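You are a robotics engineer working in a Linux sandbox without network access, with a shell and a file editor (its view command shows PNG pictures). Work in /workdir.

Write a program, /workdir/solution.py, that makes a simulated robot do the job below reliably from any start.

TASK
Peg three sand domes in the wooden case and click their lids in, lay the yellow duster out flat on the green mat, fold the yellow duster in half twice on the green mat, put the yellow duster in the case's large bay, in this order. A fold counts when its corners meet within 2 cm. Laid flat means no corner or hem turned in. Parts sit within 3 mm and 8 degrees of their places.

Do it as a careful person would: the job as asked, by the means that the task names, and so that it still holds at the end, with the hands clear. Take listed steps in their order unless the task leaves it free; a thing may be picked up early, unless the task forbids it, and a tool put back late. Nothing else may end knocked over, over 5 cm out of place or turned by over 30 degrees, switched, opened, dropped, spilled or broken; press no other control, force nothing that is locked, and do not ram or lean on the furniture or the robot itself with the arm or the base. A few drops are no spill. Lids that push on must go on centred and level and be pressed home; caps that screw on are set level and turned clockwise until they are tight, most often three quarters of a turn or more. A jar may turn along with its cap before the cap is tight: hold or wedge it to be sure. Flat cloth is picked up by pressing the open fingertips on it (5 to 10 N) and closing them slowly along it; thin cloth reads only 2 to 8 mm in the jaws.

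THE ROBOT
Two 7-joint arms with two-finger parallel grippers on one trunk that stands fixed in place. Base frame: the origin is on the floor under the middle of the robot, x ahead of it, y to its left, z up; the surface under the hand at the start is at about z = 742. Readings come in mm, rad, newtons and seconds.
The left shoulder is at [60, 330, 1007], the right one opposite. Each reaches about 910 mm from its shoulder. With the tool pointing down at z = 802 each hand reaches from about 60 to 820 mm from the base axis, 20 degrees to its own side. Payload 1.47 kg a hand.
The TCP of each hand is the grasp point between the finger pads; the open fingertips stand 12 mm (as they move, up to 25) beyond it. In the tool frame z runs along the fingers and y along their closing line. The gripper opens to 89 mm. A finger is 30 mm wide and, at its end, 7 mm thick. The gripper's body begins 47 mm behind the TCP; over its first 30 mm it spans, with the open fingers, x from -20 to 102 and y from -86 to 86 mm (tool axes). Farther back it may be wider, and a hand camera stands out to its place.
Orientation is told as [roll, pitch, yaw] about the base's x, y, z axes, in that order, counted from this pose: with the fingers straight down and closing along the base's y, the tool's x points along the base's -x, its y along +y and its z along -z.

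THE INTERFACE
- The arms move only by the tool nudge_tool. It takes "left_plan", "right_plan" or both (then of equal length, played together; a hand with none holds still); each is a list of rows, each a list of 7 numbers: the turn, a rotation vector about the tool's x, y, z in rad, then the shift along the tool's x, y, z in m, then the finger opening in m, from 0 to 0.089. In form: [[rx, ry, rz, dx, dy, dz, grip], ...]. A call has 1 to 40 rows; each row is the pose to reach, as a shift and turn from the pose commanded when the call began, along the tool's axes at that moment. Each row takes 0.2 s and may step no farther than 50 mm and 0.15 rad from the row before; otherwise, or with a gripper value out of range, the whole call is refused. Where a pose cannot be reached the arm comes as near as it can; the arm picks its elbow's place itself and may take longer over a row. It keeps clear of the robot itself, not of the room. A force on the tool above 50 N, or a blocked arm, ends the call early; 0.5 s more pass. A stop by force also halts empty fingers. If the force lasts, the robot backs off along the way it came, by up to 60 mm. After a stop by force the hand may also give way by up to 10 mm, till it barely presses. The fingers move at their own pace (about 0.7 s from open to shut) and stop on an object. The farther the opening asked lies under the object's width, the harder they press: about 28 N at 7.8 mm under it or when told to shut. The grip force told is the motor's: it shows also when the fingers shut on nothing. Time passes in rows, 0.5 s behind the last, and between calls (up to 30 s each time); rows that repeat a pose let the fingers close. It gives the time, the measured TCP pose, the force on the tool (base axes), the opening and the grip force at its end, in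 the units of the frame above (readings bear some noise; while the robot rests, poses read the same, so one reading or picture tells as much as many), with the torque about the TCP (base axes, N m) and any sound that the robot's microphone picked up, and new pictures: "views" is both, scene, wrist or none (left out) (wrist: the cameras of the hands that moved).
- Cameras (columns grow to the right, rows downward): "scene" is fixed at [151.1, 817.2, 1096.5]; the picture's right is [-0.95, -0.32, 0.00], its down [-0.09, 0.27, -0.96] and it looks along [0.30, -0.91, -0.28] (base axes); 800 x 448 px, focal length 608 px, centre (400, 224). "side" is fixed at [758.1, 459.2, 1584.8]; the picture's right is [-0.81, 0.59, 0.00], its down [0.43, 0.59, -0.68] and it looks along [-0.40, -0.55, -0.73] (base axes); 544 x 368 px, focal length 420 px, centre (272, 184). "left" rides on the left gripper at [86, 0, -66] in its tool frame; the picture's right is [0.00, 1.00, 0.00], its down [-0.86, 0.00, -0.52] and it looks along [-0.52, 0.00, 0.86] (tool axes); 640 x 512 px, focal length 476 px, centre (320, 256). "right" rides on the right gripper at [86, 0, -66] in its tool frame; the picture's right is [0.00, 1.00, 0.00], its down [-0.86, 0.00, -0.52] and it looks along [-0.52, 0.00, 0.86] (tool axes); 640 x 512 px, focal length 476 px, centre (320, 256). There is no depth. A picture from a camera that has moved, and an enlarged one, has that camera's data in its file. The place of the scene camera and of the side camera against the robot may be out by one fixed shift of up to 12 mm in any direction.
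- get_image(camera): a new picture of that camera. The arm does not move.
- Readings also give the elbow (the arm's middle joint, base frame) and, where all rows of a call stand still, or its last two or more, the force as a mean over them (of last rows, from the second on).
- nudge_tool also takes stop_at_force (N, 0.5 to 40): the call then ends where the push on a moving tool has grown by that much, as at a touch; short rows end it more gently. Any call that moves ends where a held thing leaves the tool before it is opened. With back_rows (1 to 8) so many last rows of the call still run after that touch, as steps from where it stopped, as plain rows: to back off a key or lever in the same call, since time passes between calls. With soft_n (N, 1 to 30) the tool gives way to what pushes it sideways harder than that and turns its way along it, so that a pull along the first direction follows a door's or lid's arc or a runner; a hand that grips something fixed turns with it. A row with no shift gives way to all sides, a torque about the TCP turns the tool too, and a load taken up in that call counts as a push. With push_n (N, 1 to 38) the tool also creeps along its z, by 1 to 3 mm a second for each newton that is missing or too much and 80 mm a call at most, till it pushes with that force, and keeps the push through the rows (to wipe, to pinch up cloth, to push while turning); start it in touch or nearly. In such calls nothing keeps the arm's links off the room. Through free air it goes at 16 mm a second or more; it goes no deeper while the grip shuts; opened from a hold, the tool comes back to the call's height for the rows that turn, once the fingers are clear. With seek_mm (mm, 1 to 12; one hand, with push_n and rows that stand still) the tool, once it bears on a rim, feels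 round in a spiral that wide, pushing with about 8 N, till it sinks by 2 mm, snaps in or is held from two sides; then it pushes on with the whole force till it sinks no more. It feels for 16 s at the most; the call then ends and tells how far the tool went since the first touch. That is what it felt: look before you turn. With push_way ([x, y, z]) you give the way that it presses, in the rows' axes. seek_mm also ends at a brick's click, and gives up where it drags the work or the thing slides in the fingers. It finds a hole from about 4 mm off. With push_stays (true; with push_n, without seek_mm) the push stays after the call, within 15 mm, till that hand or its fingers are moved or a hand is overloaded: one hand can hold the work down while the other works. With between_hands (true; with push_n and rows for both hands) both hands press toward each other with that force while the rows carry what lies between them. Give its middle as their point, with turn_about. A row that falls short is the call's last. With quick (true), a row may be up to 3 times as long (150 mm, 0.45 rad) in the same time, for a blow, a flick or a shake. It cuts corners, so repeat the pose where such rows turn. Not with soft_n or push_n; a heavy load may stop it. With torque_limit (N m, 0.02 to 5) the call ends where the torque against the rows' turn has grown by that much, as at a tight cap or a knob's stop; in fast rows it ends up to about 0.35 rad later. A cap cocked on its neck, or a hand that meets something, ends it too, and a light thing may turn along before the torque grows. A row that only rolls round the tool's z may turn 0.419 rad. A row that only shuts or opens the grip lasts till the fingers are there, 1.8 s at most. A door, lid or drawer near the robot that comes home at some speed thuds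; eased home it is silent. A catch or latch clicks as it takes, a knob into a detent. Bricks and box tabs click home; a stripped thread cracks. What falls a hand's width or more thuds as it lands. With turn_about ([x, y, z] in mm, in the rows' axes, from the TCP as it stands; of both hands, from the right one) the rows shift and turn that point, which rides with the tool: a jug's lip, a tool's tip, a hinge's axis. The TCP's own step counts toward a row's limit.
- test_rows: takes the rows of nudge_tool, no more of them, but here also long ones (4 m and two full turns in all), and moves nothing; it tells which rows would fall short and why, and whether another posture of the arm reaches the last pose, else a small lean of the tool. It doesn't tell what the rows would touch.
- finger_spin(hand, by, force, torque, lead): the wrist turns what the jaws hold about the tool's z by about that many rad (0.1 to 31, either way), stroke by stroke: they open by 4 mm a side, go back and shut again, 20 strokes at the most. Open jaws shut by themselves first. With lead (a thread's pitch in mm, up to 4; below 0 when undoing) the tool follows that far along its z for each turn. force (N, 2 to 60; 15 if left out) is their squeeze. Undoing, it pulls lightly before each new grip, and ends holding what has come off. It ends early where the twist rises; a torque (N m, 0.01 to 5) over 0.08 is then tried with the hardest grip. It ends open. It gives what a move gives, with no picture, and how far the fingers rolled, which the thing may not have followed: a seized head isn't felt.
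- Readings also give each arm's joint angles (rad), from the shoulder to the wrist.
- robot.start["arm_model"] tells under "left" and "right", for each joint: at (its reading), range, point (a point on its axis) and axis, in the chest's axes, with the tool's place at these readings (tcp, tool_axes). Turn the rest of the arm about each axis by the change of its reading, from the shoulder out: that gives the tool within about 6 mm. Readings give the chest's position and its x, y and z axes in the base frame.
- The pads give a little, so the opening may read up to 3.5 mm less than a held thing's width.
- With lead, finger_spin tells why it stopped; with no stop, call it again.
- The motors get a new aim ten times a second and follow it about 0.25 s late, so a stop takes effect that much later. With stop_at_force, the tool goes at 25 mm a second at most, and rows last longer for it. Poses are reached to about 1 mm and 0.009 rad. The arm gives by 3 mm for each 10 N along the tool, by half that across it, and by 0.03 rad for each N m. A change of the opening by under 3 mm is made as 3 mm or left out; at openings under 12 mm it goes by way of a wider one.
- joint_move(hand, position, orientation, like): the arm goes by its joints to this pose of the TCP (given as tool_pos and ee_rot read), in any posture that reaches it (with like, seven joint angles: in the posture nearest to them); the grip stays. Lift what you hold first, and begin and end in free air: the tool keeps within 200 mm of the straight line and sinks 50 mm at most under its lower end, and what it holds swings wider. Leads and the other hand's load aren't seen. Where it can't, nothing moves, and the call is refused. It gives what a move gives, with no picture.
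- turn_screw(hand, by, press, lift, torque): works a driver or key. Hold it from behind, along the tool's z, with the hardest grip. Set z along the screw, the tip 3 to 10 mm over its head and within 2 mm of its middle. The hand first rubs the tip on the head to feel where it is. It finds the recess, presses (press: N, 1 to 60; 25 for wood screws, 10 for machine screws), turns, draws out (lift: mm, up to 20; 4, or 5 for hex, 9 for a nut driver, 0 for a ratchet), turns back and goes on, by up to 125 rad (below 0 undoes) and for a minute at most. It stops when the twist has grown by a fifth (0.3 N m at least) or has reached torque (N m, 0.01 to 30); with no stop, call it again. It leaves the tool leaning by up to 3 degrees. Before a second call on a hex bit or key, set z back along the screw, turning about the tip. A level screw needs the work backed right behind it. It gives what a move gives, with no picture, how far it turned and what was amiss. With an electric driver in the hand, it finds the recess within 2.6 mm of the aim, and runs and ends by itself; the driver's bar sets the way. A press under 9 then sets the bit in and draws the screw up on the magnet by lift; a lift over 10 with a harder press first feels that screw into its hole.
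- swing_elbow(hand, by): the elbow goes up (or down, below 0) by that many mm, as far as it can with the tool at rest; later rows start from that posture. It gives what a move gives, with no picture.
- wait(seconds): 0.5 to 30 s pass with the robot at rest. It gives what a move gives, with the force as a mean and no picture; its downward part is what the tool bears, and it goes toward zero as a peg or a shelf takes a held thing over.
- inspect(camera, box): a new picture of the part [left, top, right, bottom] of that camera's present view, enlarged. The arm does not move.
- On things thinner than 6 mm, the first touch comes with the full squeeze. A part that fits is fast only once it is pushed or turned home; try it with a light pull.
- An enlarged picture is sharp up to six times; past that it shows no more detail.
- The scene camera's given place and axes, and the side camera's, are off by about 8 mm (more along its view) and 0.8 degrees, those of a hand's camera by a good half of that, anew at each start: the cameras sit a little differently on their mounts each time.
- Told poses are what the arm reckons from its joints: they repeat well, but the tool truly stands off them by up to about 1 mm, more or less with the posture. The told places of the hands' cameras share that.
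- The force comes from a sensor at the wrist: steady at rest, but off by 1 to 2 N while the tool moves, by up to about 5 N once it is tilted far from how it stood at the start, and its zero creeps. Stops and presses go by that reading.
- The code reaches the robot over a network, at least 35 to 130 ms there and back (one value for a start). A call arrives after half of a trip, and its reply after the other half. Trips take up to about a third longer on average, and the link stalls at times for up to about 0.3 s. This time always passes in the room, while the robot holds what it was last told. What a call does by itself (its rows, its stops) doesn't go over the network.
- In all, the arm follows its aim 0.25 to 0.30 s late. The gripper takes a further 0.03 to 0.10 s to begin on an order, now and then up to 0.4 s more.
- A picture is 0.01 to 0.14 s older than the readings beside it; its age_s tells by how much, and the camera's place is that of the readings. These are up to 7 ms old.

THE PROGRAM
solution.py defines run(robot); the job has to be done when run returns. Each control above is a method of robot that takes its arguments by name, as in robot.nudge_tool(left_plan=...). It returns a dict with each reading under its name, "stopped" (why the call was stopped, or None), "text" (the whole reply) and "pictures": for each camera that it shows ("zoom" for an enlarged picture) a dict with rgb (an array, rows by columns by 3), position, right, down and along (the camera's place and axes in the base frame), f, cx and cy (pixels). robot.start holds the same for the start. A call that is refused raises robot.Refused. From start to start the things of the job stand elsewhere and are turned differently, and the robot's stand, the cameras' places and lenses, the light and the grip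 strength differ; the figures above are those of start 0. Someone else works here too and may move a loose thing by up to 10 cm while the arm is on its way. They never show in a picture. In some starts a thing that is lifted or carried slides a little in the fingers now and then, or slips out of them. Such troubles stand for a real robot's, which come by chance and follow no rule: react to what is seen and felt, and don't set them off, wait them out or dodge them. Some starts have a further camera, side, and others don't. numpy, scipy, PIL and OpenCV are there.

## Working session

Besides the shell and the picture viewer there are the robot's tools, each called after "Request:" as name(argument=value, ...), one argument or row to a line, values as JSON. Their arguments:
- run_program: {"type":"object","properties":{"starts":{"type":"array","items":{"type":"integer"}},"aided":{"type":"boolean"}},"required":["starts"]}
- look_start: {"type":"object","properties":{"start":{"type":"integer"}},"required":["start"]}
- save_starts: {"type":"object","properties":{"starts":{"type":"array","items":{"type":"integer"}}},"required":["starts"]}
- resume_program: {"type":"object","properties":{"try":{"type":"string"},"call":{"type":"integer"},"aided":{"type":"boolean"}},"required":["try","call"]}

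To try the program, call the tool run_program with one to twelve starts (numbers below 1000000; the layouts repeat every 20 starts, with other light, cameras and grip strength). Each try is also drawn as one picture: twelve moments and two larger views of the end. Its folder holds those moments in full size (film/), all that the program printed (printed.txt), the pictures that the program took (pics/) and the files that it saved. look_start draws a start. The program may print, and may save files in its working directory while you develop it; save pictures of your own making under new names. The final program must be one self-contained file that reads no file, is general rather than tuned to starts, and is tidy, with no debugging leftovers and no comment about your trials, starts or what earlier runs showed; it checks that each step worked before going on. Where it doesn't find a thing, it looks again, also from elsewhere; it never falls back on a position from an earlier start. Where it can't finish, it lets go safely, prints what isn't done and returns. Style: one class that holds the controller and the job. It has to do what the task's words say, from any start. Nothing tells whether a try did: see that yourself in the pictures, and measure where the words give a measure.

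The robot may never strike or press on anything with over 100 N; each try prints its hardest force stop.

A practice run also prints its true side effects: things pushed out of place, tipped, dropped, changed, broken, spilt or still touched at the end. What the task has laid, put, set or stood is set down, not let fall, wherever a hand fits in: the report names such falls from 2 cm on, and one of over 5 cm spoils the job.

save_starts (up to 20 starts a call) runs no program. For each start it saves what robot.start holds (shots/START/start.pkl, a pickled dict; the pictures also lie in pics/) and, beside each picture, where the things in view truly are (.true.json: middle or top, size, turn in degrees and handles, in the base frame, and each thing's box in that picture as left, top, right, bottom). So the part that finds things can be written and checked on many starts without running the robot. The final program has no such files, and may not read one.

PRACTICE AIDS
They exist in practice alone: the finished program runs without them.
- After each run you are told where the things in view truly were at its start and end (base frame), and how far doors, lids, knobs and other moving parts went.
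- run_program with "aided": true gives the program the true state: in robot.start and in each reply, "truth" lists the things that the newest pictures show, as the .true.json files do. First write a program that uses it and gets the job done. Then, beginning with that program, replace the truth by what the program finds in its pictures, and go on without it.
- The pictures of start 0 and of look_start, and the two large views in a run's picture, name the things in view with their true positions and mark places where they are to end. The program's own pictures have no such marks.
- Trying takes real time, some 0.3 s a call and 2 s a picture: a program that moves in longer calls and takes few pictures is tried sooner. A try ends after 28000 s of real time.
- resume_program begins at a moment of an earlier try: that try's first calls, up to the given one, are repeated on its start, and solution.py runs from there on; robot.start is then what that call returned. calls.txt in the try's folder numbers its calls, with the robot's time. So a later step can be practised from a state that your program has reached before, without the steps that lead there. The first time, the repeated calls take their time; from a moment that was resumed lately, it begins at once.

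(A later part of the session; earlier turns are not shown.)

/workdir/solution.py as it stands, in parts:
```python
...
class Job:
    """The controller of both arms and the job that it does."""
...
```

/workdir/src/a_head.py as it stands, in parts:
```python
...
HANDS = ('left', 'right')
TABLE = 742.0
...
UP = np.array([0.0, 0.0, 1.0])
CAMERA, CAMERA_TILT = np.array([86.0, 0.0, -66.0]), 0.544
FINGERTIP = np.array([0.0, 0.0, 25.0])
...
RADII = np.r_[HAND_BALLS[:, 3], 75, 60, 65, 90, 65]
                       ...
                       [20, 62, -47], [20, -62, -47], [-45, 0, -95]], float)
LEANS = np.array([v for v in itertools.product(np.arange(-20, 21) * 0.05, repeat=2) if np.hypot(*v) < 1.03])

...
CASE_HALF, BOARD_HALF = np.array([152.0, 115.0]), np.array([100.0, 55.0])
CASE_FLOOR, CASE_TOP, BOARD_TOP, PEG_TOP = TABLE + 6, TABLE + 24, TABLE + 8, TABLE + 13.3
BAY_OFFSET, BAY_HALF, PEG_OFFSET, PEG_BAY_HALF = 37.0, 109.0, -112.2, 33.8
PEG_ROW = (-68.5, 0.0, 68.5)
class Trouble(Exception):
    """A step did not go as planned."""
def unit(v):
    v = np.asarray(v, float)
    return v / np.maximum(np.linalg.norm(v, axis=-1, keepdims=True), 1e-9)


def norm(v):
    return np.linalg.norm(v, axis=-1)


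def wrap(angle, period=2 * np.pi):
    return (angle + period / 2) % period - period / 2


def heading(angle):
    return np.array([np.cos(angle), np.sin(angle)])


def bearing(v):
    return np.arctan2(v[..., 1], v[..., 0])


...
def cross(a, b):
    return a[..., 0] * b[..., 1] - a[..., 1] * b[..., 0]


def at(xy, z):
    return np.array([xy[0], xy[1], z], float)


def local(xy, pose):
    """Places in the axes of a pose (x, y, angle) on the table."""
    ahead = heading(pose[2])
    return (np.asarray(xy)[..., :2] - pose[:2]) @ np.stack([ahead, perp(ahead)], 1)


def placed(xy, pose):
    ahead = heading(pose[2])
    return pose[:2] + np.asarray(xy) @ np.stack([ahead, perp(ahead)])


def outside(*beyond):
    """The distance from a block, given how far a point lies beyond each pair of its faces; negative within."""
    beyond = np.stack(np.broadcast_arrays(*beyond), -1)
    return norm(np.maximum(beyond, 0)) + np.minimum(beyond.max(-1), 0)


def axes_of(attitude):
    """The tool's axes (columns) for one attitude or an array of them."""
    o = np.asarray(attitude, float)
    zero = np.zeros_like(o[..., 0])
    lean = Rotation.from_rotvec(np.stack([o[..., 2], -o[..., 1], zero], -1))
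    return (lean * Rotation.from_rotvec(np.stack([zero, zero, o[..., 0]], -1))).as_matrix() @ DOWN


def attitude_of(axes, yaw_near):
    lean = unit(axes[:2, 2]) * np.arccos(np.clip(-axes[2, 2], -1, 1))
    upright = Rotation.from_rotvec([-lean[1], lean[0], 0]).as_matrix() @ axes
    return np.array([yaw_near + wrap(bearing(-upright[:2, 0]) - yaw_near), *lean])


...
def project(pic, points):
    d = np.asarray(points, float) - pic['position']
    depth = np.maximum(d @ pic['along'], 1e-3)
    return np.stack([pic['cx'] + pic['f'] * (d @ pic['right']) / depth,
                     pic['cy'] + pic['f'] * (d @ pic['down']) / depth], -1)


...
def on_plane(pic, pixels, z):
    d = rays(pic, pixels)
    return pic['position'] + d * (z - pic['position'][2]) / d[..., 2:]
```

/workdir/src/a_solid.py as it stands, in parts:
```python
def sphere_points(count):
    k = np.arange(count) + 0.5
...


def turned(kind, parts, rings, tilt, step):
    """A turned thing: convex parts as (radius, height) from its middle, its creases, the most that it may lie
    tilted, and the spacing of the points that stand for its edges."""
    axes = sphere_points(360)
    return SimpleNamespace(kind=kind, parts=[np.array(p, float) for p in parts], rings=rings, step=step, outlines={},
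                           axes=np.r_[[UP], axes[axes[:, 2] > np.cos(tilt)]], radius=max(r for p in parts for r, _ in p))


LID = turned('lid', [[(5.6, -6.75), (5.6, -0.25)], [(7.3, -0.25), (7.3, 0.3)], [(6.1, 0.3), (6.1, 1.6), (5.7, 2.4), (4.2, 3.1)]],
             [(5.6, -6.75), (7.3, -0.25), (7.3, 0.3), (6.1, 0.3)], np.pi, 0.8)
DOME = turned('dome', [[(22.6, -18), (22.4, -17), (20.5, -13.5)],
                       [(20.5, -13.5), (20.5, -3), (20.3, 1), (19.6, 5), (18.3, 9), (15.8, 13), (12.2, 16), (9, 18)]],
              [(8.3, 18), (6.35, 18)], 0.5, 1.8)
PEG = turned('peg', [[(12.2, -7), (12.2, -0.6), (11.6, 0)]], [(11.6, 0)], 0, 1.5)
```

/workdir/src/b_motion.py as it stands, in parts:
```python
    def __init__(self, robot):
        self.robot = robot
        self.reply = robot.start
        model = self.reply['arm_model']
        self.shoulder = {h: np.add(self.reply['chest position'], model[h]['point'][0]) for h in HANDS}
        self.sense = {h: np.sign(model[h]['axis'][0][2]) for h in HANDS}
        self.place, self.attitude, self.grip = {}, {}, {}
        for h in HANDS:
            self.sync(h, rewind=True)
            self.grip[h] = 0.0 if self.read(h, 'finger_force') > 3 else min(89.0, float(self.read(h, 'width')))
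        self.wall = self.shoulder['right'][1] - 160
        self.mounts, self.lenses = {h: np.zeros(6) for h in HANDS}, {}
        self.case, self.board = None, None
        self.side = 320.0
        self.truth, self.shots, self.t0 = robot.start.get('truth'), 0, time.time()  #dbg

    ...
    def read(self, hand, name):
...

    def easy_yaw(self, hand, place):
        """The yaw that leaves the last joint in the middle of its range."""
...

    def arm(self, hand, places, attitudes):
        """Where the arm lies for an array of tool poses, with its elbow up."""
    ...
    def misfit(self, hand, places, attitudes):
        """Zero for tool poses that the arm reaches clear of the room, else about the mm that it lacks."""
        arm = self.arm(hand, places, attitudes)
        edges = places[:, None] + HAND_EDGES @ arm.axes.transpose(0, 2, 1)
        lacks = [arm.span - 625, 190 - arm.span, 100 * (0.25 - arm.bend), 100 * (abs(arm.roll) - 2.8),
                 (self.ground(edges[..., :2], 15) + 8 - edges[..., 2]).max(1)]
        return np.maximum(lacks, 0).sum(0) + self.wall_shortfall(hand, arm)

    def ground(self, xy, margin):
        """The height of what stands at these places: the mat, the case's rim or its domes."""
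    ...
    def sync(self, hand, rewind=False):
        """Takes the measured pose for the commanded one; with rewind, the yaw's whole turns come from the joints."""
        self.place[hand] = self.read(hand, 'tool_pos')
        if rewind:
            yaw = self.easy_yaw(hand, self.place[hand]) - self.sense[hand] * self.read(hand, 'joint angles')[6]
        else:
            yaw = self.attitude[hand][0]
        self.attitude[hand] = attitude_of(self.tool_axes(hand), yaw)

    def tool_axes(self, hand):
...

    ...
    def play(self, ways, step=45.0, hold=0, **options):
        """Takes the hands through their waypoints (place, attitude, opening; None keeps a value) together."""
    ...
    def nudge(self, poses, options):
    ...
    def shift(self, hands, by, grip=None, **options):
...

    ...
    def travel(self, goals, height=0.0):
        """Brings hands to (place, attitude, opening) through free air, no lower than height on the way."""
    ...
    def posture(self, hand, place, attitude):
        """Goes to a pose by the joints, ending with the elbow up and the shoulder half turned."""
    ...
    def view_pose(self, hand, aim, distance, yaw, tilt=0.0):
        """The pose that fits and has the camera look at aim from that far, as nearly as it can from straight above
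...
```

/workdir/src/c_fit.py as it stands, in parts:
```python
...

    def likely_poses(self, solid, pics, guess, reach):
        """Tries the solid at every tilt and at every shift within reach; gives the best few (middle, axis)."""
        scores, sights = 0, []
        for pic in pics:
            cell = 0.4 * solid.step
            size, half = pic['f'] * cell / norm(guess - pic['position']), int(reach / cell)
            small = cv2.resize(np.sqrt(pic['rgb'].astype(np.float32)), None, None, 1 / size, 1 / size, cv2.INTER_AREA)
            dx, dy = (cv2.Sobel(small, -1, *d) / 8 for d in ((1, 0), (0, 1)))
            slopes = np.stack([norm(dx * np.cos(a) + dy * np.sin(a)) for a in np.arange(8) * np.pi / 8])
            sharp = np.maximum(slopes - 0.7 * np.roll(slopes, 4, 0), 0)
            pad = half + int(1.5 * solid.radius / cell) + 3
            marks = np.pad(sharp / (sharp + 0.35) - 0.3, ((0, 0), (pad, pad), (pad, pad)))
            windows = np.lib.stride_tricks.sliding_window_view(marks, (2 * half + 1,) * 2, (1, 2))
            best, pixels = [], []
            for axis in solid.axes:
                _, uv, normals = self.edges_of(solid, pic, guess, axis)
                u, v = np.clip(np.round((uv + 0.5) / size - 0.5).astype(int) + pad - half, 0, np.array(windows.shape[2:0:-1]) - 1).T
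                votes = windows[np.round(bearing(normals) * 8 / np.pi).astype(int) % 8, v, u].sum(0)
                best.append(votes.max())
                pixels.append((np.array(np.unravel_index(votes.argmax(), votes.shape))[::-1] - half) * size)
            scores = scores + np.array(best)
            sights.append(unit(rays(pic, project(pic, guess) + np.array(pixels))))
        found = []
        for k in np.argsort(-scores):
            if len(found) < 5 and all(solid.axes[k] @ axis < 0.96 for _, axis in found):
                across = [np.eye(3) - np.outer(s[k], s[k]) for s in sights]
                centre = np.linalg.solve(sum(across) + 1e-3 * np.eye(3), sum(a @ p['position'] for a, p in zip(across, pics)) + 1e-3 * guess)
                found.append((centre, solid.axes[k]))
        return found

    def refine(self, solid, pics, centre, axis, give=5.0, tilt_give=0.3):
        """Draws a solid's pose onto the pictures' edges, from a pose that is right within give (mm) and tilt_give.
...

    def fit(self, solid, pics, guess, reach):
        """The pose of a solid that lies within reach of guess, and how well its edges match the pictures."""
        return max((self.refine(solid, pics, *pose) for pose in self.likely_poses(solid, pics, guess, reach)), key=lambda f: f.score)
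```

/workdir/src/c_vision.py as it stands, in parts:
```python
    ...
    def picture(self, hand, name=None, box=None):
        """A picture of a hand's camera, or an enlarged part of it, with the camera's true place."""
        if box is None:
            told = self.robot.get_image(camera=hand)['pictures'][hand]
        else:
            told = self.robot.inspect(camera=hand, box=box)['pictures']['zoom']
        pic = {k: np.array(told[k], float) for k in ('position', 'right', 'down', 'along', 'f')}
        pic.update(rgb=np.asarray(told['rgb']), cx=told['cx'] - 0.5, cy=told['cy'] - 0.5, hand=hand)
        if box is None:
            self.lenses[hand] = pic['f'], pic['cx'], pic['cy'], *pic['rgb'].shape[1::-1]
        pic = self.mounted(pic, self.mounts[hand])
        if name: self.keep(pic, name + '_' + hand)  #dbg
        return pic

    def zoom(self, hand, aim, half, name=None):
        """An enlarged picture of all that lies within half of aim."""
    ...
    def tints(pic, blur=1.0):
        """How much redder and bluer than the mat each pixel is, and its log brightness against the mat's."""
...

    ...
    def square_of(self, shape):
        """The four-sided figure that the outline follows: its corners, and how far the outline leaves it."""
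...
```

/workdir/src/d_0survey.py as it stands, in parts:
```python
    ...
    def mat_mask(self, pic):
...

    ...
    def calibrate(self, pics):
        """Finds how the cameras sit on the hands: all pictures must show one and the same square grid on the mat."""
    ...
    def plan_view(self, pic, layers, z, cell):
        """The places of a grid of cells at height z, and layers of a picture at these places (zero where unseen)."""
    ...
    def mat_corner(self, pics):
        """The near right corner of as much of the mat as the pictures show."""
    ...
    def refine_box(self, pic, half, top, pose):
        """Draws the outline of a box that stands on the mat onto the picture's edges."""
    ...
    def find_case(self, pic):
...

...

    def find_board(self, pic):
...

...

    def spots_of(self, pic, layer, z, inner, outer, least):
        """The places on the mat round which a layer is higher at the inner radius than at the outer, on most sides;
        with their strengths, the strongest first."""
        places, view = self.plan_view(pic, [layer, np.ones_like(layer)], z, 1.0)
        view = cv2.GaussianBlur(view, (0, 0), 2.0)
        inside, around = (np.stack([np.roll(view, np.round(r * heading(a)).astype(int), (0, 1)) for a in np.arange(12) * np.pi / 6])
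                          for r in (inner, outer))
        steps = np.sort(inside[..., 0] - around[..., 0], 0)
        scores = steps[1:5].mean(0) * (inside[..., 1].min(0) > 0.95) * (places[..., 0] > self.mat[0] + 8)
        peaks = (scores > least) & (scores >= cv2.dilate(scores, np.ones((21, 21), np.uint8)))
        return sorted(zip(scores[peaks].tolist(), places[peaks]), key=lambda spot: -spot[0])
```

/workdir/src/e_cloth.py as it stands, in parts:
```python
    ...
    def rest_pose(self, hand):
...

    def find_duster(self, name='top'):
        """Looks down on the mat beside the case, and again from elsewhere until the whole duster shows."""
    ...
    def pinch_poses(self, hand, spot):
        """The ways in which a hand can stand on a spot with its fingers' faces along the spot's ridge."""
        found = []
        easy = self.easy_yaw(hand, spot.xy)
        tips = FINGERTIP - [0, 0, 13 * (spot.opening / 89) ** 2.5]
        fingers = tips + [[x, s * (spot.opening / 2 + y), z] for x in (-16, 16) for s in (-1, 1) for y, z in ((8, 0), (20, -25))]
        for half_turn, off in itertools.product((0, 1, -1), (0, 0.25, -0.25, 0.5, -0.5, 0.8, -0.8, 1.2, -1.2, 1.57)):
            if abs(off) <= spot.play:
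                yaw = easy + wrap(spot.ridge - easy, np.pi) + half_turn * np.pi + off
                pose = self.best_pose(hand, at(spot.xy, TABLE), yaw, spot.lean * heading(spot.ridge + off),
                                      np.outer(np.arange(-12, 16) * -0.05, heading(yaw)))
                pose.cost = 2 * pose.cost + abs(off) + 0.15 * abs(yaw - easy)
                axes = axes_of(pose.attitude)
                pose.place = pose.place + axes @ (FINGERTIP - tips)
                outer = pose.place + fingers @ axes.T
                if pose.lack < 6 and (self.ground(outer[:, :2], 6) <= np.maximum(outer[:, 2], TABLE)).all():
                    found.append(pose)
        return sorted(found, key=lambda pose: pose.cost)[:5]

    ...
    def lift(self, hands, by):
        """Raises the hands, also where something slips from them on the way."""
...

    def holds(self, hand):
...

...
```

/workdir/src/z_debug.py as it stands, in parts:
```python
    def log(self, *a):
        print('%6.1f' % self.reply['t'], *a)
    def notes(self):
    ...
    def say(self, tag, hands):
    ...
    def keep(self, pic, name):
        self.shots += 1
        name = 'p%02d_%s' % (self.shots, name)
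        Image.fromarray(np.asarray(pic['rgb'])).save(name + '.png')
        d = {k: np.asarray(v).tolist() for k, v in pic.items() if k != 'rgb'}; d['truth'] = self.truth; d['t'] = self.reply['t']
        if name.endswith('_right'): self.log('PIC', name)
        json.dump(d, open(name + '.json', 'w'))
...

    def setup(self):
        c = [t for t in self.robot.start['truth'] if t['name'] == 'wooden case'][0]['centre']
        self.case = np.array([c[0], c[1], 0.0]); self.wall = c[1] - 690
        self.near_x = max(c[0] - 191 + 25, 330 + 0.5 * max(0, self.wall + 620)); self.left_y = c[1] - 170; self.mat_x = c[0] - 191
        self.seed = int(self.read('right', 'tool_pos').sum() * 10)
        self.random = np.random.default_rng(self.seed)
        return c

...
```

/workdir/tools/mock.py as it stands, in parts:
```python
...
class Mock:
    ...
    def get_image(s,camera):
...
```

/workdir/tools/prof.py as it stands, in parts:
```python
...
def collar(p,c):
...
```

```bash
cd /workdir && python3 - <<'E'
s=open('src/d_0survey.py').read()
a=s.index("    def spots_of(")
s=s[:a]+'''    def spots_of(self, pic, layer, z, inner, outer, least):
        """The places on the mat round which a layer is higher at the inner radius than at the outer, on most sides;
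        the strongest first."""
        places, view = self.plan_view(pic, [layer, np.ones_like(layer)], z, 1.0)
        view = cv2.GaussianBlur(view, (0, 0), 1.8)
        inside, around = (np.stack([np.roll(view, np.round(r * heading(a)).astype(int), (0, 1)) for a in np.arange(12) * np.pi / 6])
                          for r in (inner, outer))
        steps = np.sort((inside[..., 0] - around[..., 0]) * around[..., 1], 0)
        scores = steps[1:5].mean(0) * (places[..., 0] > self.mat[0] + 8)
        found = []
        while scores.max() > least:
            found.append(places.reshape(-1, 3)[scores.argmax()])
            scores[norm(places - found[-1]) < 1.2 * outer] = 0
        return found

    def free_places(self, pic, room):
        """Places with so much bare mat all round them."""
        places, mat = self.plan_view(pic, [self.mat_mask(pic)], TABLE, 5.0)
        return places[5 * cv2.distanceTransform((mat[..., 0] > 0.5).astype(np.uint8), cv2.DIST_L2, 3) > room]

    def survey(self):
        """Looks at the mat from far and near with both hands, for the cameras' true places and the room to work in."""
        aims = {'left': at([430, 210], TABLE), 'right': at([490, -200], TABLE)}
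        for h in HANDS:
            self.posture(h, *self.view_pose(h, aims[h], 560, -1.5 * np.pi))
        self.shift(HANDS, 0, grip=89)
        pics = [self.picture(h, 'A') for h in HANDS]
        self.mat = self.mat_corner(pics)
        self.case = self.find_case(pics[0])[0]
        self.travel({'left': (*self.view_pose('left', at(self.case[:2] + [0, 230], TABLE), 380, -np.pi), 89),
                     'right': (*self.view_pose('right', at([500, self.case[1] - 500], TABLE), 450, -np.pi), 89)})
        pics += [self.picture(h, 'B') for h in HANDS]
        self.mat = self.mat_corner(pics)
        self.wall = self.mat[1] - 30
        self.near_x = max(self.mat[0] + 25, 330 + 0.5 * max(0, self.wall + 620))
        for h, pic, aside in zip(HANDS, pics, (280, -300)):
            free = np.r_[self.free_places(pic, 60), [aims[h]]]
            aims[h] = free[norm(free[:, :2] - [520, self.case[1] + aside]).argmin()]
        for turn in (1.4, -1.4):
            self.travel({h: (*self.view_pose(h, aims[h], far, self.easy_yaw(h, aims[h]) + turn, CAMERA_TILT), 89)
                         for h, far in zip(HANDS, (190, 240))})
            pics += [self.picture(h, 'C') for h in HANDS]
        self.calibrate(pics)
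        self.log('mat', np.round(self.mat), 'near', self.near_x)  #dbg

    def look_over(self, attempt=0):
        """Finds the case and the board from above, and the likely places of loose domes and lids.
        Later attempts look from elsewhere."""
        aside = np.array([0, 90]) + (attempt > 0) * 90 * heading(2.4 * attempt)
        for _ in range(3):
            pose = self.view_pose('left', at(self.case[:2] + aside, TABLE), 540, -1.5 * np.pi)
            self.travel({'left': (*pose, 89), 'right': self.rest_pose('right')}, 860)
            pic = self.picture('left', 'over')
            case, score = self.find_case(pic)
            if score > 0.6:
                break
            aside = np.array([0, 0]) if aside.any() else self.random.uniform(-150, 150, 2)
            self.case = case if score > 0.35 else self.case
        else:
            raise Trouble('the case is not to be seen')
        self.case = case
        board, score = self.find_board(pic)
        self.board = board if score > 0.45 else None
        self.free = self.free_places(pic, 50)
        red, blue, light = self.tints(pic)
        pale = (np.clip(blue / 0.35 + 0.85, 0, 1) * (light > 0.1) * (abs(red - 0.48) < 0.23)).astype(np.float32)
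        domes = self.spots_of(pic, light + np.maximum(red - 0.4, 0) < -1.15, TABLE + 24, 14, 33, 0.2)
        lids = self.spots_of(pic, cv2.morphologyEx(pale, cv2.MORPH_OPEN, np.ones((3, 3))), TABLE + 10, 3, 11, 0.18)
        pegs = [self.peg(k) for k in range(3)]
        lids = [p for p in lids if all(norm(np.cross(p - d, unit(d - pic['position']))) > 24 for d in domes)
                and all(norm(p - peg) > 17 for peg in pegs)]
        domes = [p for p in domes if all(norm(p - peg) > 30 for peg, has in zip(pegs, self.pegged) if has)]
        self.loose = {'dome': domes, 'lid': lids}
        self.log('OVER case', np.round(self.case, 3), 'board', np.round(board, 2), round(score, 2), {k: [np.round(p[:2]).astype(int).tolist() for p in v] for k, v in self.loose.items()})  #dbg

    def peg(self, k):
        return at(placed([PEG_OFFSET, PEG_ROW[k]], self.case), PEG_TOP)
'''
open('src/d_0survey.py','w').write(s)

s=open('src/a_solid.py').read()
s=s.replace('''def turned(kind, parts, rings, tilt, step):
    """A turned thing: convex parts as (radius, height) from its middle, its creases, the most that it may lie
    tilted, and the spacing of the points that stand for its edges."""
    axes = sphere_points(360)
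    return SimpleNamespace(kind=kind, parts=[np.array(p, float) for p in parts], rings=rings, step=step, outlines={},
                           axes=np.r_[[UP], axes[axes[:, 2] > np.cos(tilt)]], radius=max(r for p in parts for r, _ in p))
''','''def turned(kind, parts, rings, step, **handling):
    """A turned thing: convex parts as (radius, height) from its middle, its creases, and the spacing of the points
    that stand for its edges. For handling: its width in the jaws, their opening round it, how far below its middle
    the fingertips may go (best first), and the height of its middle once it is in its place."""
    return SimpleNamespace(kind=kind, parts=[np.array(p, float) for p in parts], rings=rings, step=step, outlines={},
                           radius=max(r for p in parts for r, _ in p), foot=-parts[0][0][1], **handling)
''')
a=s.index("LID = turned")
s=s[:a]+'''LID = turned('lid', [[(5.6, -6.75), (5.6, -0.25)], [(7.3, -0.25), (7.3, 0.3)], [(6.1, 0.3), (6.1, 1.6), (5.7, 2.4), (4.2, 3.1)]],
             [(5.6, -6.75), (7.3, -0.25), (7.3, 0.3), (6.1, 0.3)], 0.8,
             width=14.4, opening=22, depths=(2.8,), seat=CASE_FLOOR + 36.3)
DOME = turned('dome', [[(22.6, -18), (22.4, -17), (20.5, -13.5)],
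                       [(20.5, -13.5), (20.5, -3), (20.3, 1), (19.6, 5), (18.3, 9), (15.8, 13), (12.2, 16), (9, 18)]],
              [(8.3, 18), (6.35, 18)], 1.8, width=40.8, opening=52, depths=(9, 7, 5), seat=CASE_FLOOR + 18)
PEG = turned('peg', [[(12.2, -7), (12.2, -0.6), (11.6, 0)]], [(11.6, 0)], 1.5)
AXES = np.r_[[UP], sphere_points(360)]
LID_HANDLE = 6.4


'''
open('src/a_solid.py','w').write(s)

s=open('src/c_fit.py').read()
s=s.replace('''    def likely_poses(self, solid, pics, guess, reach):
        """Tries the solid at every tilt and at every shift within reach; gives the best few (middle, axis)."""''','''    def likely_poses(self, solid, pics, guess, reach, axes):
        """Tries the solid along all these axes and at every shift within reach; gives the best few (middle, axis)."""''')
s=s.replace("for axis in solid.axes:","for axis in axes:").replace("solid.axes[k]","axes[k]")
a=s.index("    def fit(")
s=s[:a]+'''    def fit(self, solid, pics, guess, reach, tilt=np.pi, about=UP):
        """The pose of a solid that lies within reach of guess and within tilt of an axis, and how well it matches."""
        poses = self.likely_poses(solid, pics, guess, reach, np.r_[[about], AXES[AXES @ about > np.cos(tilt)]])
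        return max((self.refine(solid, pics, *pose) for pose in poses), key=lambda f: f.score)

    def fit_upright(self, solid, pics, guess, reach):
        """The place of a solid that is known to stand upright at the height of guess."""
        centre = self.likely_poses(solid, pics, guess, reach, UP[None])[0][0]
        centre = on_plane(pics[0], project(pics[0], centre), guess[2])
        return self.refine(solid, pics, centre, UP, (3, 3, 0.05), 0.005)
'''
open('src/c_fit.py','w').write(s)
s=open('src/a_solid.py').read().replace("AXES = np.r_[[UP], sphere_points(360)]","AXES = sphere_points(360)")
open('src/a_solid.py','w').write(s)

s=open('src/b_motion.py').read()
s=s.replace('''        lacks = [arm.span - 625, 190 - arm.span, 100 * (0.25 - arm.bend), 100 * (abs(arm.roll) - 2.8),
                 (self.ground(edges[..., :2], 15) + 8 - edges[..., 2]).max(1)]''','''        lacks = [arm.span - 625, 135 - arm.span, 100 * (0.25 - arm.bend), 100 * (abs(arm.roll) - 2.8),
                 (self.ground(edges, 15) + 8 - edges[..., 2]).max(1),
                 (self.ground(arm.balls[:, 3:7], 40) + 8 + RADII[3:7] - arm.balls[:, 3:7, 2]).max(1)]''')
s=s.replace("        self.case, self.board = None, None\n","""        self.mat, self.near_x, self.case, self.board = None, None, None, None
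        self.free, self.loose, self.mistaken, self.held = None, {}, [], None
        self.pegged, self.lidded = [False] * 3, [False] * 3
        self.random = np.random.default_rng(0)
""")
s=s.replace("        self.truth, self.shots, self.t0 = robot.start.get('truth'), 0, time.time()  #dbg","        self.truth, self.shots, self.t0, self.mode = robot.start.get('truth'), 0, time.time(), {}  #dbg")
open('src/b_motion.py','w').write(s)
s=open('src/c_vision.py').read()
s=s.replace('''            told = self.robot.get_image(camera=hand)['pictures'][hand]
''','''            reply = self.robot.get_image(camera=hand)
            self.truth = reply.get('truth', self.truth)  #dbg
            told = reply['pictures'][hand]
''')
open('src/c_vision.py','w').write(s)
s=open('src/a_head.py').read()
s=s.replace("LEANS = np.array(","""# Points on a finger: across it, outward from its pad, and back from its tip.
FINGER = np.array([(x, y, z) for x in np.linspace(-14.5, 14.5, 7) for y, z in (
    (0, 0), (3.5, 0), (7, 0), (7, 4), (7, 8), (7, 12), (12, 17), (12, 21), (20, 26), (20, 34), (20, 45),
    (0, 6), (0, 12), (0, 18), (0, 24))])
LEANS = np.array(""")
s=s.replace("def axes_of(attitude):",'''def tip_length(opening):
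    """How far the fingertips stand beyond the TCP."""
    return FINGERTIP[2] - 13 * (opening / 89) ** 2.5


def finger_points(opening):
    return np.concatenate([FINGER * [1, side, -1] + [0, side * opening / 2, tip_length(opening)] for side in (1, -1)])


def axes_of(attitude):''')
open('src/a_head.py','w').write(s)
s=open('src/e_cloth.py').read()
s=s.replace("tips = FINGERTIP - [0, 0, 13 * (spot.opening / 89) ** 2.5]","tips = UP * tip_length(spot.opening)")
open('src/e_cloth.py','w').write(s)
E
cat > src/d_1parts.py <<'E'

    # ------------------------------------------------------------------ domes and lids: taking them up

    def clearance(self, points):
        """How far points lie from the mat, the board, and the case with its pegs and pegged domes."""
        z, (x, y) = points[..., 2], np.moveaxis(local(points, self.case), -1, 0)
        bays = np.minimum(*(outside(abs(x - middle) - half, abs(y) - BAY_HALF, CASE_FLOOR - z)
                            for middle, half in ((BAY_OFFSET, BAY_HALF), (PEG_OFFSET, PEG_BAY_HALF))))
        gaps = [z - TABLE, np.maximum(outside(abs(x) - CASE_HALF[0], abs(y) - CASE_HALF[1], z - CASE_TOP), -bays)]
        for row, pegged in zip(PEG_ROW, self.pegged):
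            radius, top = (21, DOME.seat + DOME.foot) if pegged else (PEG.radius, PEG_TOP)
            gaps.append(outside(np.hypot(x - PEG_OFFSET, y - row) - radius, z - top))
        if self.board is not None:
            gaps.append(outside(*np.moveaxis(abs(local(points, self.board)) - BOARD_HALF, -1, 0), z - BOARD_TOP))
        return np.min(gaps, 0)

    def crowding(self, points, but):
        """How far points lie from the loose things, all but the one at this place."""
        gaps = [np.full(points.shape[:-1], 99.0)]
        for solid in (DOME, LID):
            gaps += [norm(points - p) - 1.3 * solid.radius for p in self.loose[solid.kind] if norm(p - but) > solid.radius + 8]
        return np.min(gaps, 0)

    def side_view(self, aim, solid):
        """A pose that shows a thing aslant, with nothing in the way."""
        easy, best = self.easy_yaw('left', aim), None
        for yaw in easy + np.arange(-3, 4) * np.pi / 4:
            place, attitude = self.view_pose('left', aim, 170, yaw, CAMERA_TILT)
            sight = aim + np.linspace(12, 60, 13)[:, None] * unit(place + axes_of(attitude) @ CAMERA - aim)
            room = min(self.clearance(sight).min(), self.crowding(sight, aim).min(), solid.radius + 5)
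            cost = abs(yaw - easy) + 5 * norm(attitude[1:]) - room + self.misfit('left', place[None], attitude[None])[0]
            if best is None or cost < best[0]:
                best = cost, place, attitude
        return best[1:]

    def examine(self, solid, guess):
        """The pose of a dome or lid near guess, from a look from above and one aslant; None if there is none."""
        reach = 0.5 * solid.radius + 8
        self.travel({'left': (*self.view_pose('left', guess, 230, self.easy_yaw('left', guess)), 89)}, 830)
        wide = self.picture('left', solid.kind + 'wide')
        self.case = self.refine_box(wide, CASE_HALF, CASE_TOP, self.case)
        if self.board is not None:
            self.board = self.refine_box(wide, BOARD_HALF, BOARD_TOP, self.board)
        pics = [self.zoom('left', guess, 1.2 * solid.radius + reach, solid.kind + 'top')]
        part = self.fit(solid, pics, guess, reach)
        self.tell('top', part)  #dbg
        if part.match < 0.3:
            return None
        guess = on_plane(pics[0], project(pics[0], part.centre), guess[2])
        self.travel({'left': (*self.side_view(guess, solid), 89)})
        pics.append(self.zoom('left', guess, 1.2 * solid.radius + 9, solid.kind + 'side'))
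        part = self.fit(solid, pics, guess, 7)
        self.tell('both', part)  #dbg
        return part if part.match > 0.42 else None

    def plan_grasp(self, part):
        """How the fingers can close on a part: along its axis if it stands, else from straight above, and then best
        across its axis, with the part at the pads' corner over which the hand will tip to stand it up."""
        solid, stands = part.solid, part.tilt < 0.5
        down = -part.axis if stands else -UP
        lean = unit(down[:2]) * np.arccos(-down[2])
        easy = self.easy_yaw('left', part.centre)
        yaws, offsets, depths = np.array(list(itertools.product(
            easy + np.arange(-27, 28) * 0.1, np.linspace(-9.6, 9.6, 9), solid.depths if stands else (5.2, 4.2, 3.2)))).T
        attitudes = np.c_[yaws, np.tile(lean, (len(yaws), 1))]
        axes = axes_of(attitudes)
        places = part.centre - offsets[:, None] * axes[..., 0] + (depths - tip_length(solid.width))[:, None] * down
        shape = np.r_[finger_points(solid.opening), finger_points(solid.width)]
        points = places[:, None] + shape @ axes.transpose(0, 2, 1)
        gaps = self.clearance(points).min(1)
        cost = (0.15 * abs(yaws - easy) + 0.3 * (depths.max() - depths) + 0.5 * np.maximum(3.5 - gaps, 0)
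                + 0.3 * np.maximum(8 - self.crowding(points, part.centre).min(1), 0) + self.misfit('left', places, attitudes))
        if stands:
            cost += 0.1 * abs(offsets)
        else:
            askew = abs(wrap(yaws + np.pi - bearing(part.axis)))
            cost += np.minimum(3 * askew + 0.6 * abs(offsets + 9.6 * (solid is LID)), 4 + 0.1 * abs(offsets))
        k = np.argmin(cost + 1000 * (gaps < 0.6))
        self.log('grasp yaw %.2f off %.1f depth %.1f gap %.1f cost %.1f' % (yaws[k], offsets[k], depths[k], gaps[k], cost[k]))  #dbg
        return SimpleNamespace(place=places[k], attitude=attitudes[k]) if gaps[k] >= 0.6 and cost[k] < 25 else None

    def make_room(self, part):
        """Pushes the board a little away from a part that lies in the gap beside it."""
        if self.board is None:
            raise Trouble(f'the fingers do not fit round a {part.solid.kind}')
        along, side = local(part.centre, self.board)
        side, easy = np.sign(side), self.easy_yaw('left', part.centre)
        attitude = np.array([easy + wrap(self.board[2] - easy, np.pi), 0, 0])
        for x in sorted(np.arange(-80, 81, 10), key=lambda x: abs(x - along / 2)):
            start, end = (at(placed([x, side * (BOARD_HALF[1] + y)], self.board), TABLE + 2.5) + FINGERTIP for y in (10, -8))
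            points = start + finger_points(0) @ axes_of(attitude).T
            if abs(x - along) > 28 and min(self.clearance(points).min(), self.crowding(points, part.centre).min()) > 1.5:
                self.travel({'left': (start + UP * 35, attitude, 0)}, 830)
                if not self.feel(start, 5):
                    self.feel(end, 12)
                    self.shift(['left'], 3 * unit(start - end))
                self.shift(['left'], UP * 60)
                return
        raise Trouble(f'there is no room beside a {part.solid.kind}')

    def feel(self, place, force):
        """Moves the left hand slowly to a place; tells whether it met something on the way."""
        self.play({'left': [(place, None, None)]}, step=5, stop_at_force=force)
        return bool(self.reply['stopped'])

    def take(self, part, grasp):
        solid, axes = part.solid, axes_of(grasp.attitude)
        back = -axes[:, 2]
        self.travel({'left': (grasp.place + back * (2 * solid.foot + 18), grasp.attitude, solid.opening)}, 830)
        if self.feel(grasp.place, 6) and norm(self.place['left'] - grasp.place) > 2:
            raise Trouble(f'the fingers met something beside a {solid.kind}')
        self.play({'left': [(None, None, solid.width + 3), (None, None, solid.width - 1), (None, None, solid.width - 8)]}, hold=2)
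        self.say('gripped', ['left'])  #dbg
        if self.read('left', 'width') < solid.width - 5 or self.read('left', 'finger_force') < 4:
            raise Trouble(f'the fingers missed a {solid.kind}')
        offset = (part.centre - self.read('left', 'tool_pos')) @ axes * [1, 0, 1]
        self.held = SimpleNamespace(solid=solid, offset=offset, axis=part.axis @ axes)
        self.play({'left': [(self.place['left'] + back * 12, None, None)]}, step=6)
        self.play({'left': [(at(self.place['left'], 835 + solid.foot), None, None)]}, step=25)

    def holding_pose(self, centre, yaw):
        """The tool's pose that has the held part upright at centre."""
        axes = axes_of([yaw, 0, 0])
        axis = axes @ self.held.axis
        axes = Rotation.from_rotvec(unit(np.cross(axis, UP)) * np.arccos(np.clip(axis[2], -1, 1))).as_matrix() @ axes
        return centre - axes @ self.held.offset, attitude_of(axes, yaw)

    def set_down(self):
        """Sets the held part on bare mat, as nearly upright as the hand can tip it."""
        held, here = self.held, self.place['left']
        free = self.free[(self.free[:, 0] > self.mat[0] + 120) & (self.free[:, 1] > self.case[1])]
        spot = free[norm(free - here).argmin()] if len(free) else at(here, TABLE)
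        easy = self.easy_yaw('left', spot)
        yaws, tips = np.array(list(itertools.product(easy + np.arange(-13, 14) * 0.2, np.arange(-3, 23) * 0.05))).T
        attitudes = np.c_[yaws, -tips[:, None] * heading(yaws).T]
        axes = axes_of(attitudes)
        rise = (axes @ held.axis)[:, 2]
        radii, heights = np.concatenate(held.solid.parts).T
        under = (np.outer(np.sqrt(1 - np.minimum(rise ** 2, 1)), radii) - np.outer(rise, heights)).max(1)
        fingers = -((finger_points(held.solid.width) - held.offset) @ axes.transpose(0, 2, 1))[..., 2].min(1)
        places = spot + UP * np.maximum(under, fingers)[:, None] - axes @ held.offset
        k = np.argmin(np.arccos(np.clip(rise, -1, 1)) + 0.05 * np.maximum(fingers - under, 0) + 0.03 * abs(yaws - easy)
                      + self.misfit('left', places, attitudes))
        self.log('set down at', np.round(spot), 'yaw %.2f tip %.2f tilt %.2f drop %.1f' % (yaws[k], tips[k], np.arccos(rise[k]), fingers[k] - under[k]))  #dbg
        self.carry(places[k] + UP * 70, attitudes[k])
        self.shift(['left'], -UP * 60, step=20)
        self.feel(places[k], 3)
        self.drop_hold()

    def carry(self, place, attitude):
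        """Takes the held part to a pose, gently and over all that stands on the table."""
        start = self.place['left']
        height = max(start[2], place[2], 835 + self.held.solid.foot)
        self.play({'left': [(at(start, height), None, None), (at(place, height), attitude, None), (place, None, None)]}, step=35, hold=1)

    def drop_hold(self, spare=8.0):
        """Opens the fingers a little round the held part and draws them off it."""
        solid, self.held = self.held.solid, None
        self.play({'left': [(None, None, solid.width + w) for w in (-2, 2, spare)]}, hold=2)
        self.shift(['left'], UP * (2 * solid.foot + 8), step=10)
        self.shift(['left'], UP * 35)

    # ------------------------------------------------------------------ domes and lids: putting them in

    def aim_at(self, target, place, gap, yaw):
        """Holds the part upright at a gap over a target, and looks at both until they are in line.
        Gives the pose in which the part's foot is level with the target's top."""
        held = self.held
        top = place[2] + target.parts[-1][-1, 1]
        for look in range(4):
            centre = at(place, top + gap + held.solid.foot)
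            pose = self.holding_pose(centre, yaw)
            if not look:
                self.carry(*pose)
            elif norm(pose[0] - self.place['left']) < 1.5 and norm(pose[1] - self.attitude['left']) < 0.05:
                return pose[0] - UP * gap, pose[1]
            else:
                self.play({'left': [(*pose, None)]}, hold=1)
            here, axes = self.read('left', 'tool_pos'), self.tool_axes('left')
            pics = [self.zoom('left', (centre + place) / 2, 0.35 * gap + target.radius + 0.7 * held.solid.radius, held.solid.kind + 'aim')]
            centre, axis = here + axes @ held.offset, axes @ held.axis
            part = self.refine(held.solid, pics, centre, axis, 1.0, 0.15)
            other = self.fit(held.solid, pics, centre, 6, 0.7, axis)
            self.tell('held %s' % np.round((part.centre - here) @ axes - held.offset, 1), part); self.tell('other', other)  #dbg
            part = other if other.score > 1.3 * part.score + 3 else part
            seen = self.fit_upright(target, pics, place, 6)
            self.tell('target %s' % np.round(seen.centre - place, 1), seen)  #dbg
            if part.match < 0.25 or seen.match < 0.25:
                raise Trouble(f'the {held.solid.kind} or its place is not where it should be')
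            held.offset, held.axis, place = (part.centre - here) @ axes, part.axis @ axes, at(seen.centre, place[2])
        raise Trouble(f'the {held.solid.kind} does not come in line')

    def peg_dome(self, k):
        easy = self.easy_yaw('left', self.peg(k))
        level, attitude = self.aim_at(PEG, self.peg(k), 55, easy + wrap(self.case[2] - easy, np.pi))
        seated = level - UP * (PEG_TOP - CASE_FLOOR)
        self.play({'left': [(level + UP * 14, attitude, None)]}, step=18, hold=1)
        self.feel(seated - UP * 2, 6)
        self.say('on peg %s' % np.round(self.place['left'] - seated, 1), ['left'])  #dbg
        if self.place['left'][2] > seated[2] + 3.5:
            self.seek(15, 4)
        else:
            self.shift(['left'], 0, push_n=14, hold=4)
        self.say('pushed %s' % np.round(self.place['left'] - seated, 1), ['left'])  #dbg
        if self.place['left'][2] > seated[2] + 4:
            raise Trouble('a dome does not go onto its peg')
        self.shift(['left'], 0, push_n=2, hold=3)
        self.drop_hold(7)
        self.pegged[k] = self.sits(DOME, k)

    def seek(self, force, reach):
        self.nudge({'left': [(self.place['left'], self.attitude['left'], self.grip['left'])] * 3}, dict(push_n=force, seek_mm=reach))

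    def sits(self, solid, k):
        """Whether a dome or lid is seen level and home at this peg."""
        seat = at(self.peg(k), solid.seat)
        part = self.look_at_seat(solid, seat)
        return part.match > 0.3 and part.tilt < 0.1 and norm(part.centre[:2] - seat[:2]) < 4 and abs(part.centre[2] - seat[2]) < 1.5

    def look_at_seat(self, solid, seat):
        easy, pics = self.easy_yaw('left', seat), []
        yaw = easy + wrap(self.case[2] - easy, np.pi)
        for tilt in (CAMERA_TILT + 0.15, 0):
            self.travel({'left': (*self.view_pose('left', seat, 170 if tilt else 200, yaw, tilt), 89)})
            pics.append(self.zoom('left', seat, 1.2 * solid.radius + 10, solid.kind + 'seat'))
        part = self.fit(solid, pics, seat, 6, 0.7)
        self.tell('seat %s' % np.round(part.centre - seat, 1), part)  #dbg
        return part

    def click_lid(self, k):
        dome = at(self.peg(k), DOME.seat)
        easy = self.easy_yaw('left', dome)
        level, attitude = self.aim_at(DOME, dome, 26, easy + wrap(self.case[2] - easy, np.pi))
        self.play({'left': [(level + UP * 4, attitude, None)]}, step=12, hold=1)
        self.feel(level - UP * 3.2, 3)
        self.say('in collar %s' % np.round(self.place['left'] - level, 1), ['left'])  #dbg
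        if self.place['left'][2] > level[2] - 1.2:
            self.seek(8, 2)
            self.say('sought %s' % np.round(self.place['left'] - level, 1), ['left'])  #dbg
            if self.place['left'][2] > level[2] - 1.2:
                raise Trouble('a lid does not enter its collar')
        self.drop_hold()
        self.press_lid(k)

    def press_lid(self, k):
        """Presses home a lid that stands level in its collar."""
        seat = at(self.peg(k), LID.seat)
        for force in (14, 24):
            lid = self.look_at_seat(LID, seat + UP * 2)
            if lid.match < 0.3 or lid.tilt > 0.25 or norm(lid.centre[:2] - seat[:2]) > 4 or lid.centre[2] < seat[2] - 2.5:
                return
            handle = lid.centre + UP * LID_HANDLE + FINGERTIP
            self.travel({'left': (handle + UP * 25, self.attitude['left'] * [1, 0, 0], 0)})
            self.play({'left': [(handle + UP * 6, None, None)]}, step=20)
            self.feel(handle - UP * 4, 2)
            self.say('on handle', ['left'])  #dbg
            self.shift(['left'], 0, push_n=force, hold=8)
            self.say('pressed', ['left'])  #dbg
            self.shift(['left'], UP * 30, step=15)
            self.lidded[k] = self.sits(LID, k)
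            if self.lidded[k]:
                return

    def next_part(self, solid):
        """Examines the likely places, those that misled before last, until a dome or lid shows."""
        for guess in sorted(self.loose[solid.kind], key=lambda p: sum(norm(p - q) < 8 for q in self.mistaken))[:5]:
            part = self.examine(solid, guess)
            if part:
                return part
            self.mistaken.append(guess)
        return None

    def fit_parts(self, solid, done, put_in):
        """Brings a dome or a lid to each peg where it is not yet done."""
        unseen = 0
        for _ in range(self.mode['parts']):
            if all(done) or unseen > 4:
                break
            try:
                self.look_over(unseen)
                part = self.next_part(solid)
                if part is None:
                    unseen += 1
                    continue
                grasp = self.plan_grasp(part)
                if grasp is None:
                    self.make_room(part)
                    continue
                self.take(part, grasp)
                if part.tilt < 0.5:
                    put_in(done.index(False))
                else:
                    self.set_down()
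            except Trouble as trouble:
                self.log('TROUBLE', trouble)  #dbg
                self.recover()
        return all(done)

    def recover(self):
        """Frees the left hand: it backs off, and sets down what it still holds."""
        if self.held and self.read('left', 'width') < self.held.solid.width - 5:
            self.held = None
        if not self.held:
            self.shift(['left'], 0, grip=min(self.read('left', 'width') + 6, 89), hold=1)
        self.lift(['left'], max(850 - self.place['left'][2], 5))
        if self.held:
            self.set_down()
E
cat > src/x_parts.py <<'E'

    def test(self):
        self.mode = dict(parts=8)
        self.survey()
        self.log('domes', self.fit_parts(DOME, self.pegged, self.peg_dome))
        if all(self.pegged): self.log('lids', self.fit_parts(LID, self.lidded, self.click_lid))
        self.travel({h: self.rest_pose(h) for h in HANDS}, 860)


def run(robot):
    import traceback, io, contextlib
    job = Job(robot)
    with open('log.txt', 'w') as f, contextlib.redirect_stdout(f):
        try:
            job.test()
        except Exception:
            print(traceback.format_exc())
    print('real %.0f' % (time.time() - job.t0), job.pegged, job.lidded)
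E
python3 - <<'E'
s=open('/workdir/src/z_debug.py').read()
a=s.index("    def setup(self):")
s=s[:a]+'''    def tell(self, tag, part):
        near = [t for t in self.truth or [] if t['name'].endswith(part.solid.kind)]
        t = min(near, key=lambda t: norm(t['centre'] - part.centre)) if near else None
        self.log(tag, part.solid.kind, np.round(part.centre, 1), 'tilt %.1f az %.2f match %.2f score %.0f' % (np.degrees(part.tilt), bearing(part.axis), part.match, part.score), t and ('true', t['centre'], t['tilt']) or '')

    def show(self, name):
        shape = self.find_duster(name); q = self.square_of(shape)
        self.log('SHAPE', name, 'area', round(shape.area), q and ('sides', np.round(q.sides).tolist(), 'wavy', round(q.wavy), 'blunt', np.round(q.blunt).tolist(), 'skew', round(q.skew)))
        return q
'''
s=s.replace("for k, v in pic.items() if k != 'rgb'}","for k, v in pic.items() if k not in ('rgb', 'soft')}")
s=s.replace("print('%6.1f' % self.reply['t'], *a)","print('%6.1f' % self.reply['t'], *a, flush=True)")
open('/workdir/src/z_debug.py','w').write(s)
E
tools/build.sh x_parts.py; python3 -m pyflakes solution.py 2>&1 | head; grep -n "left_y\|mat_x" solution.py | wc -l
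```

```text
python3.13: No module named pyflakes
7
```

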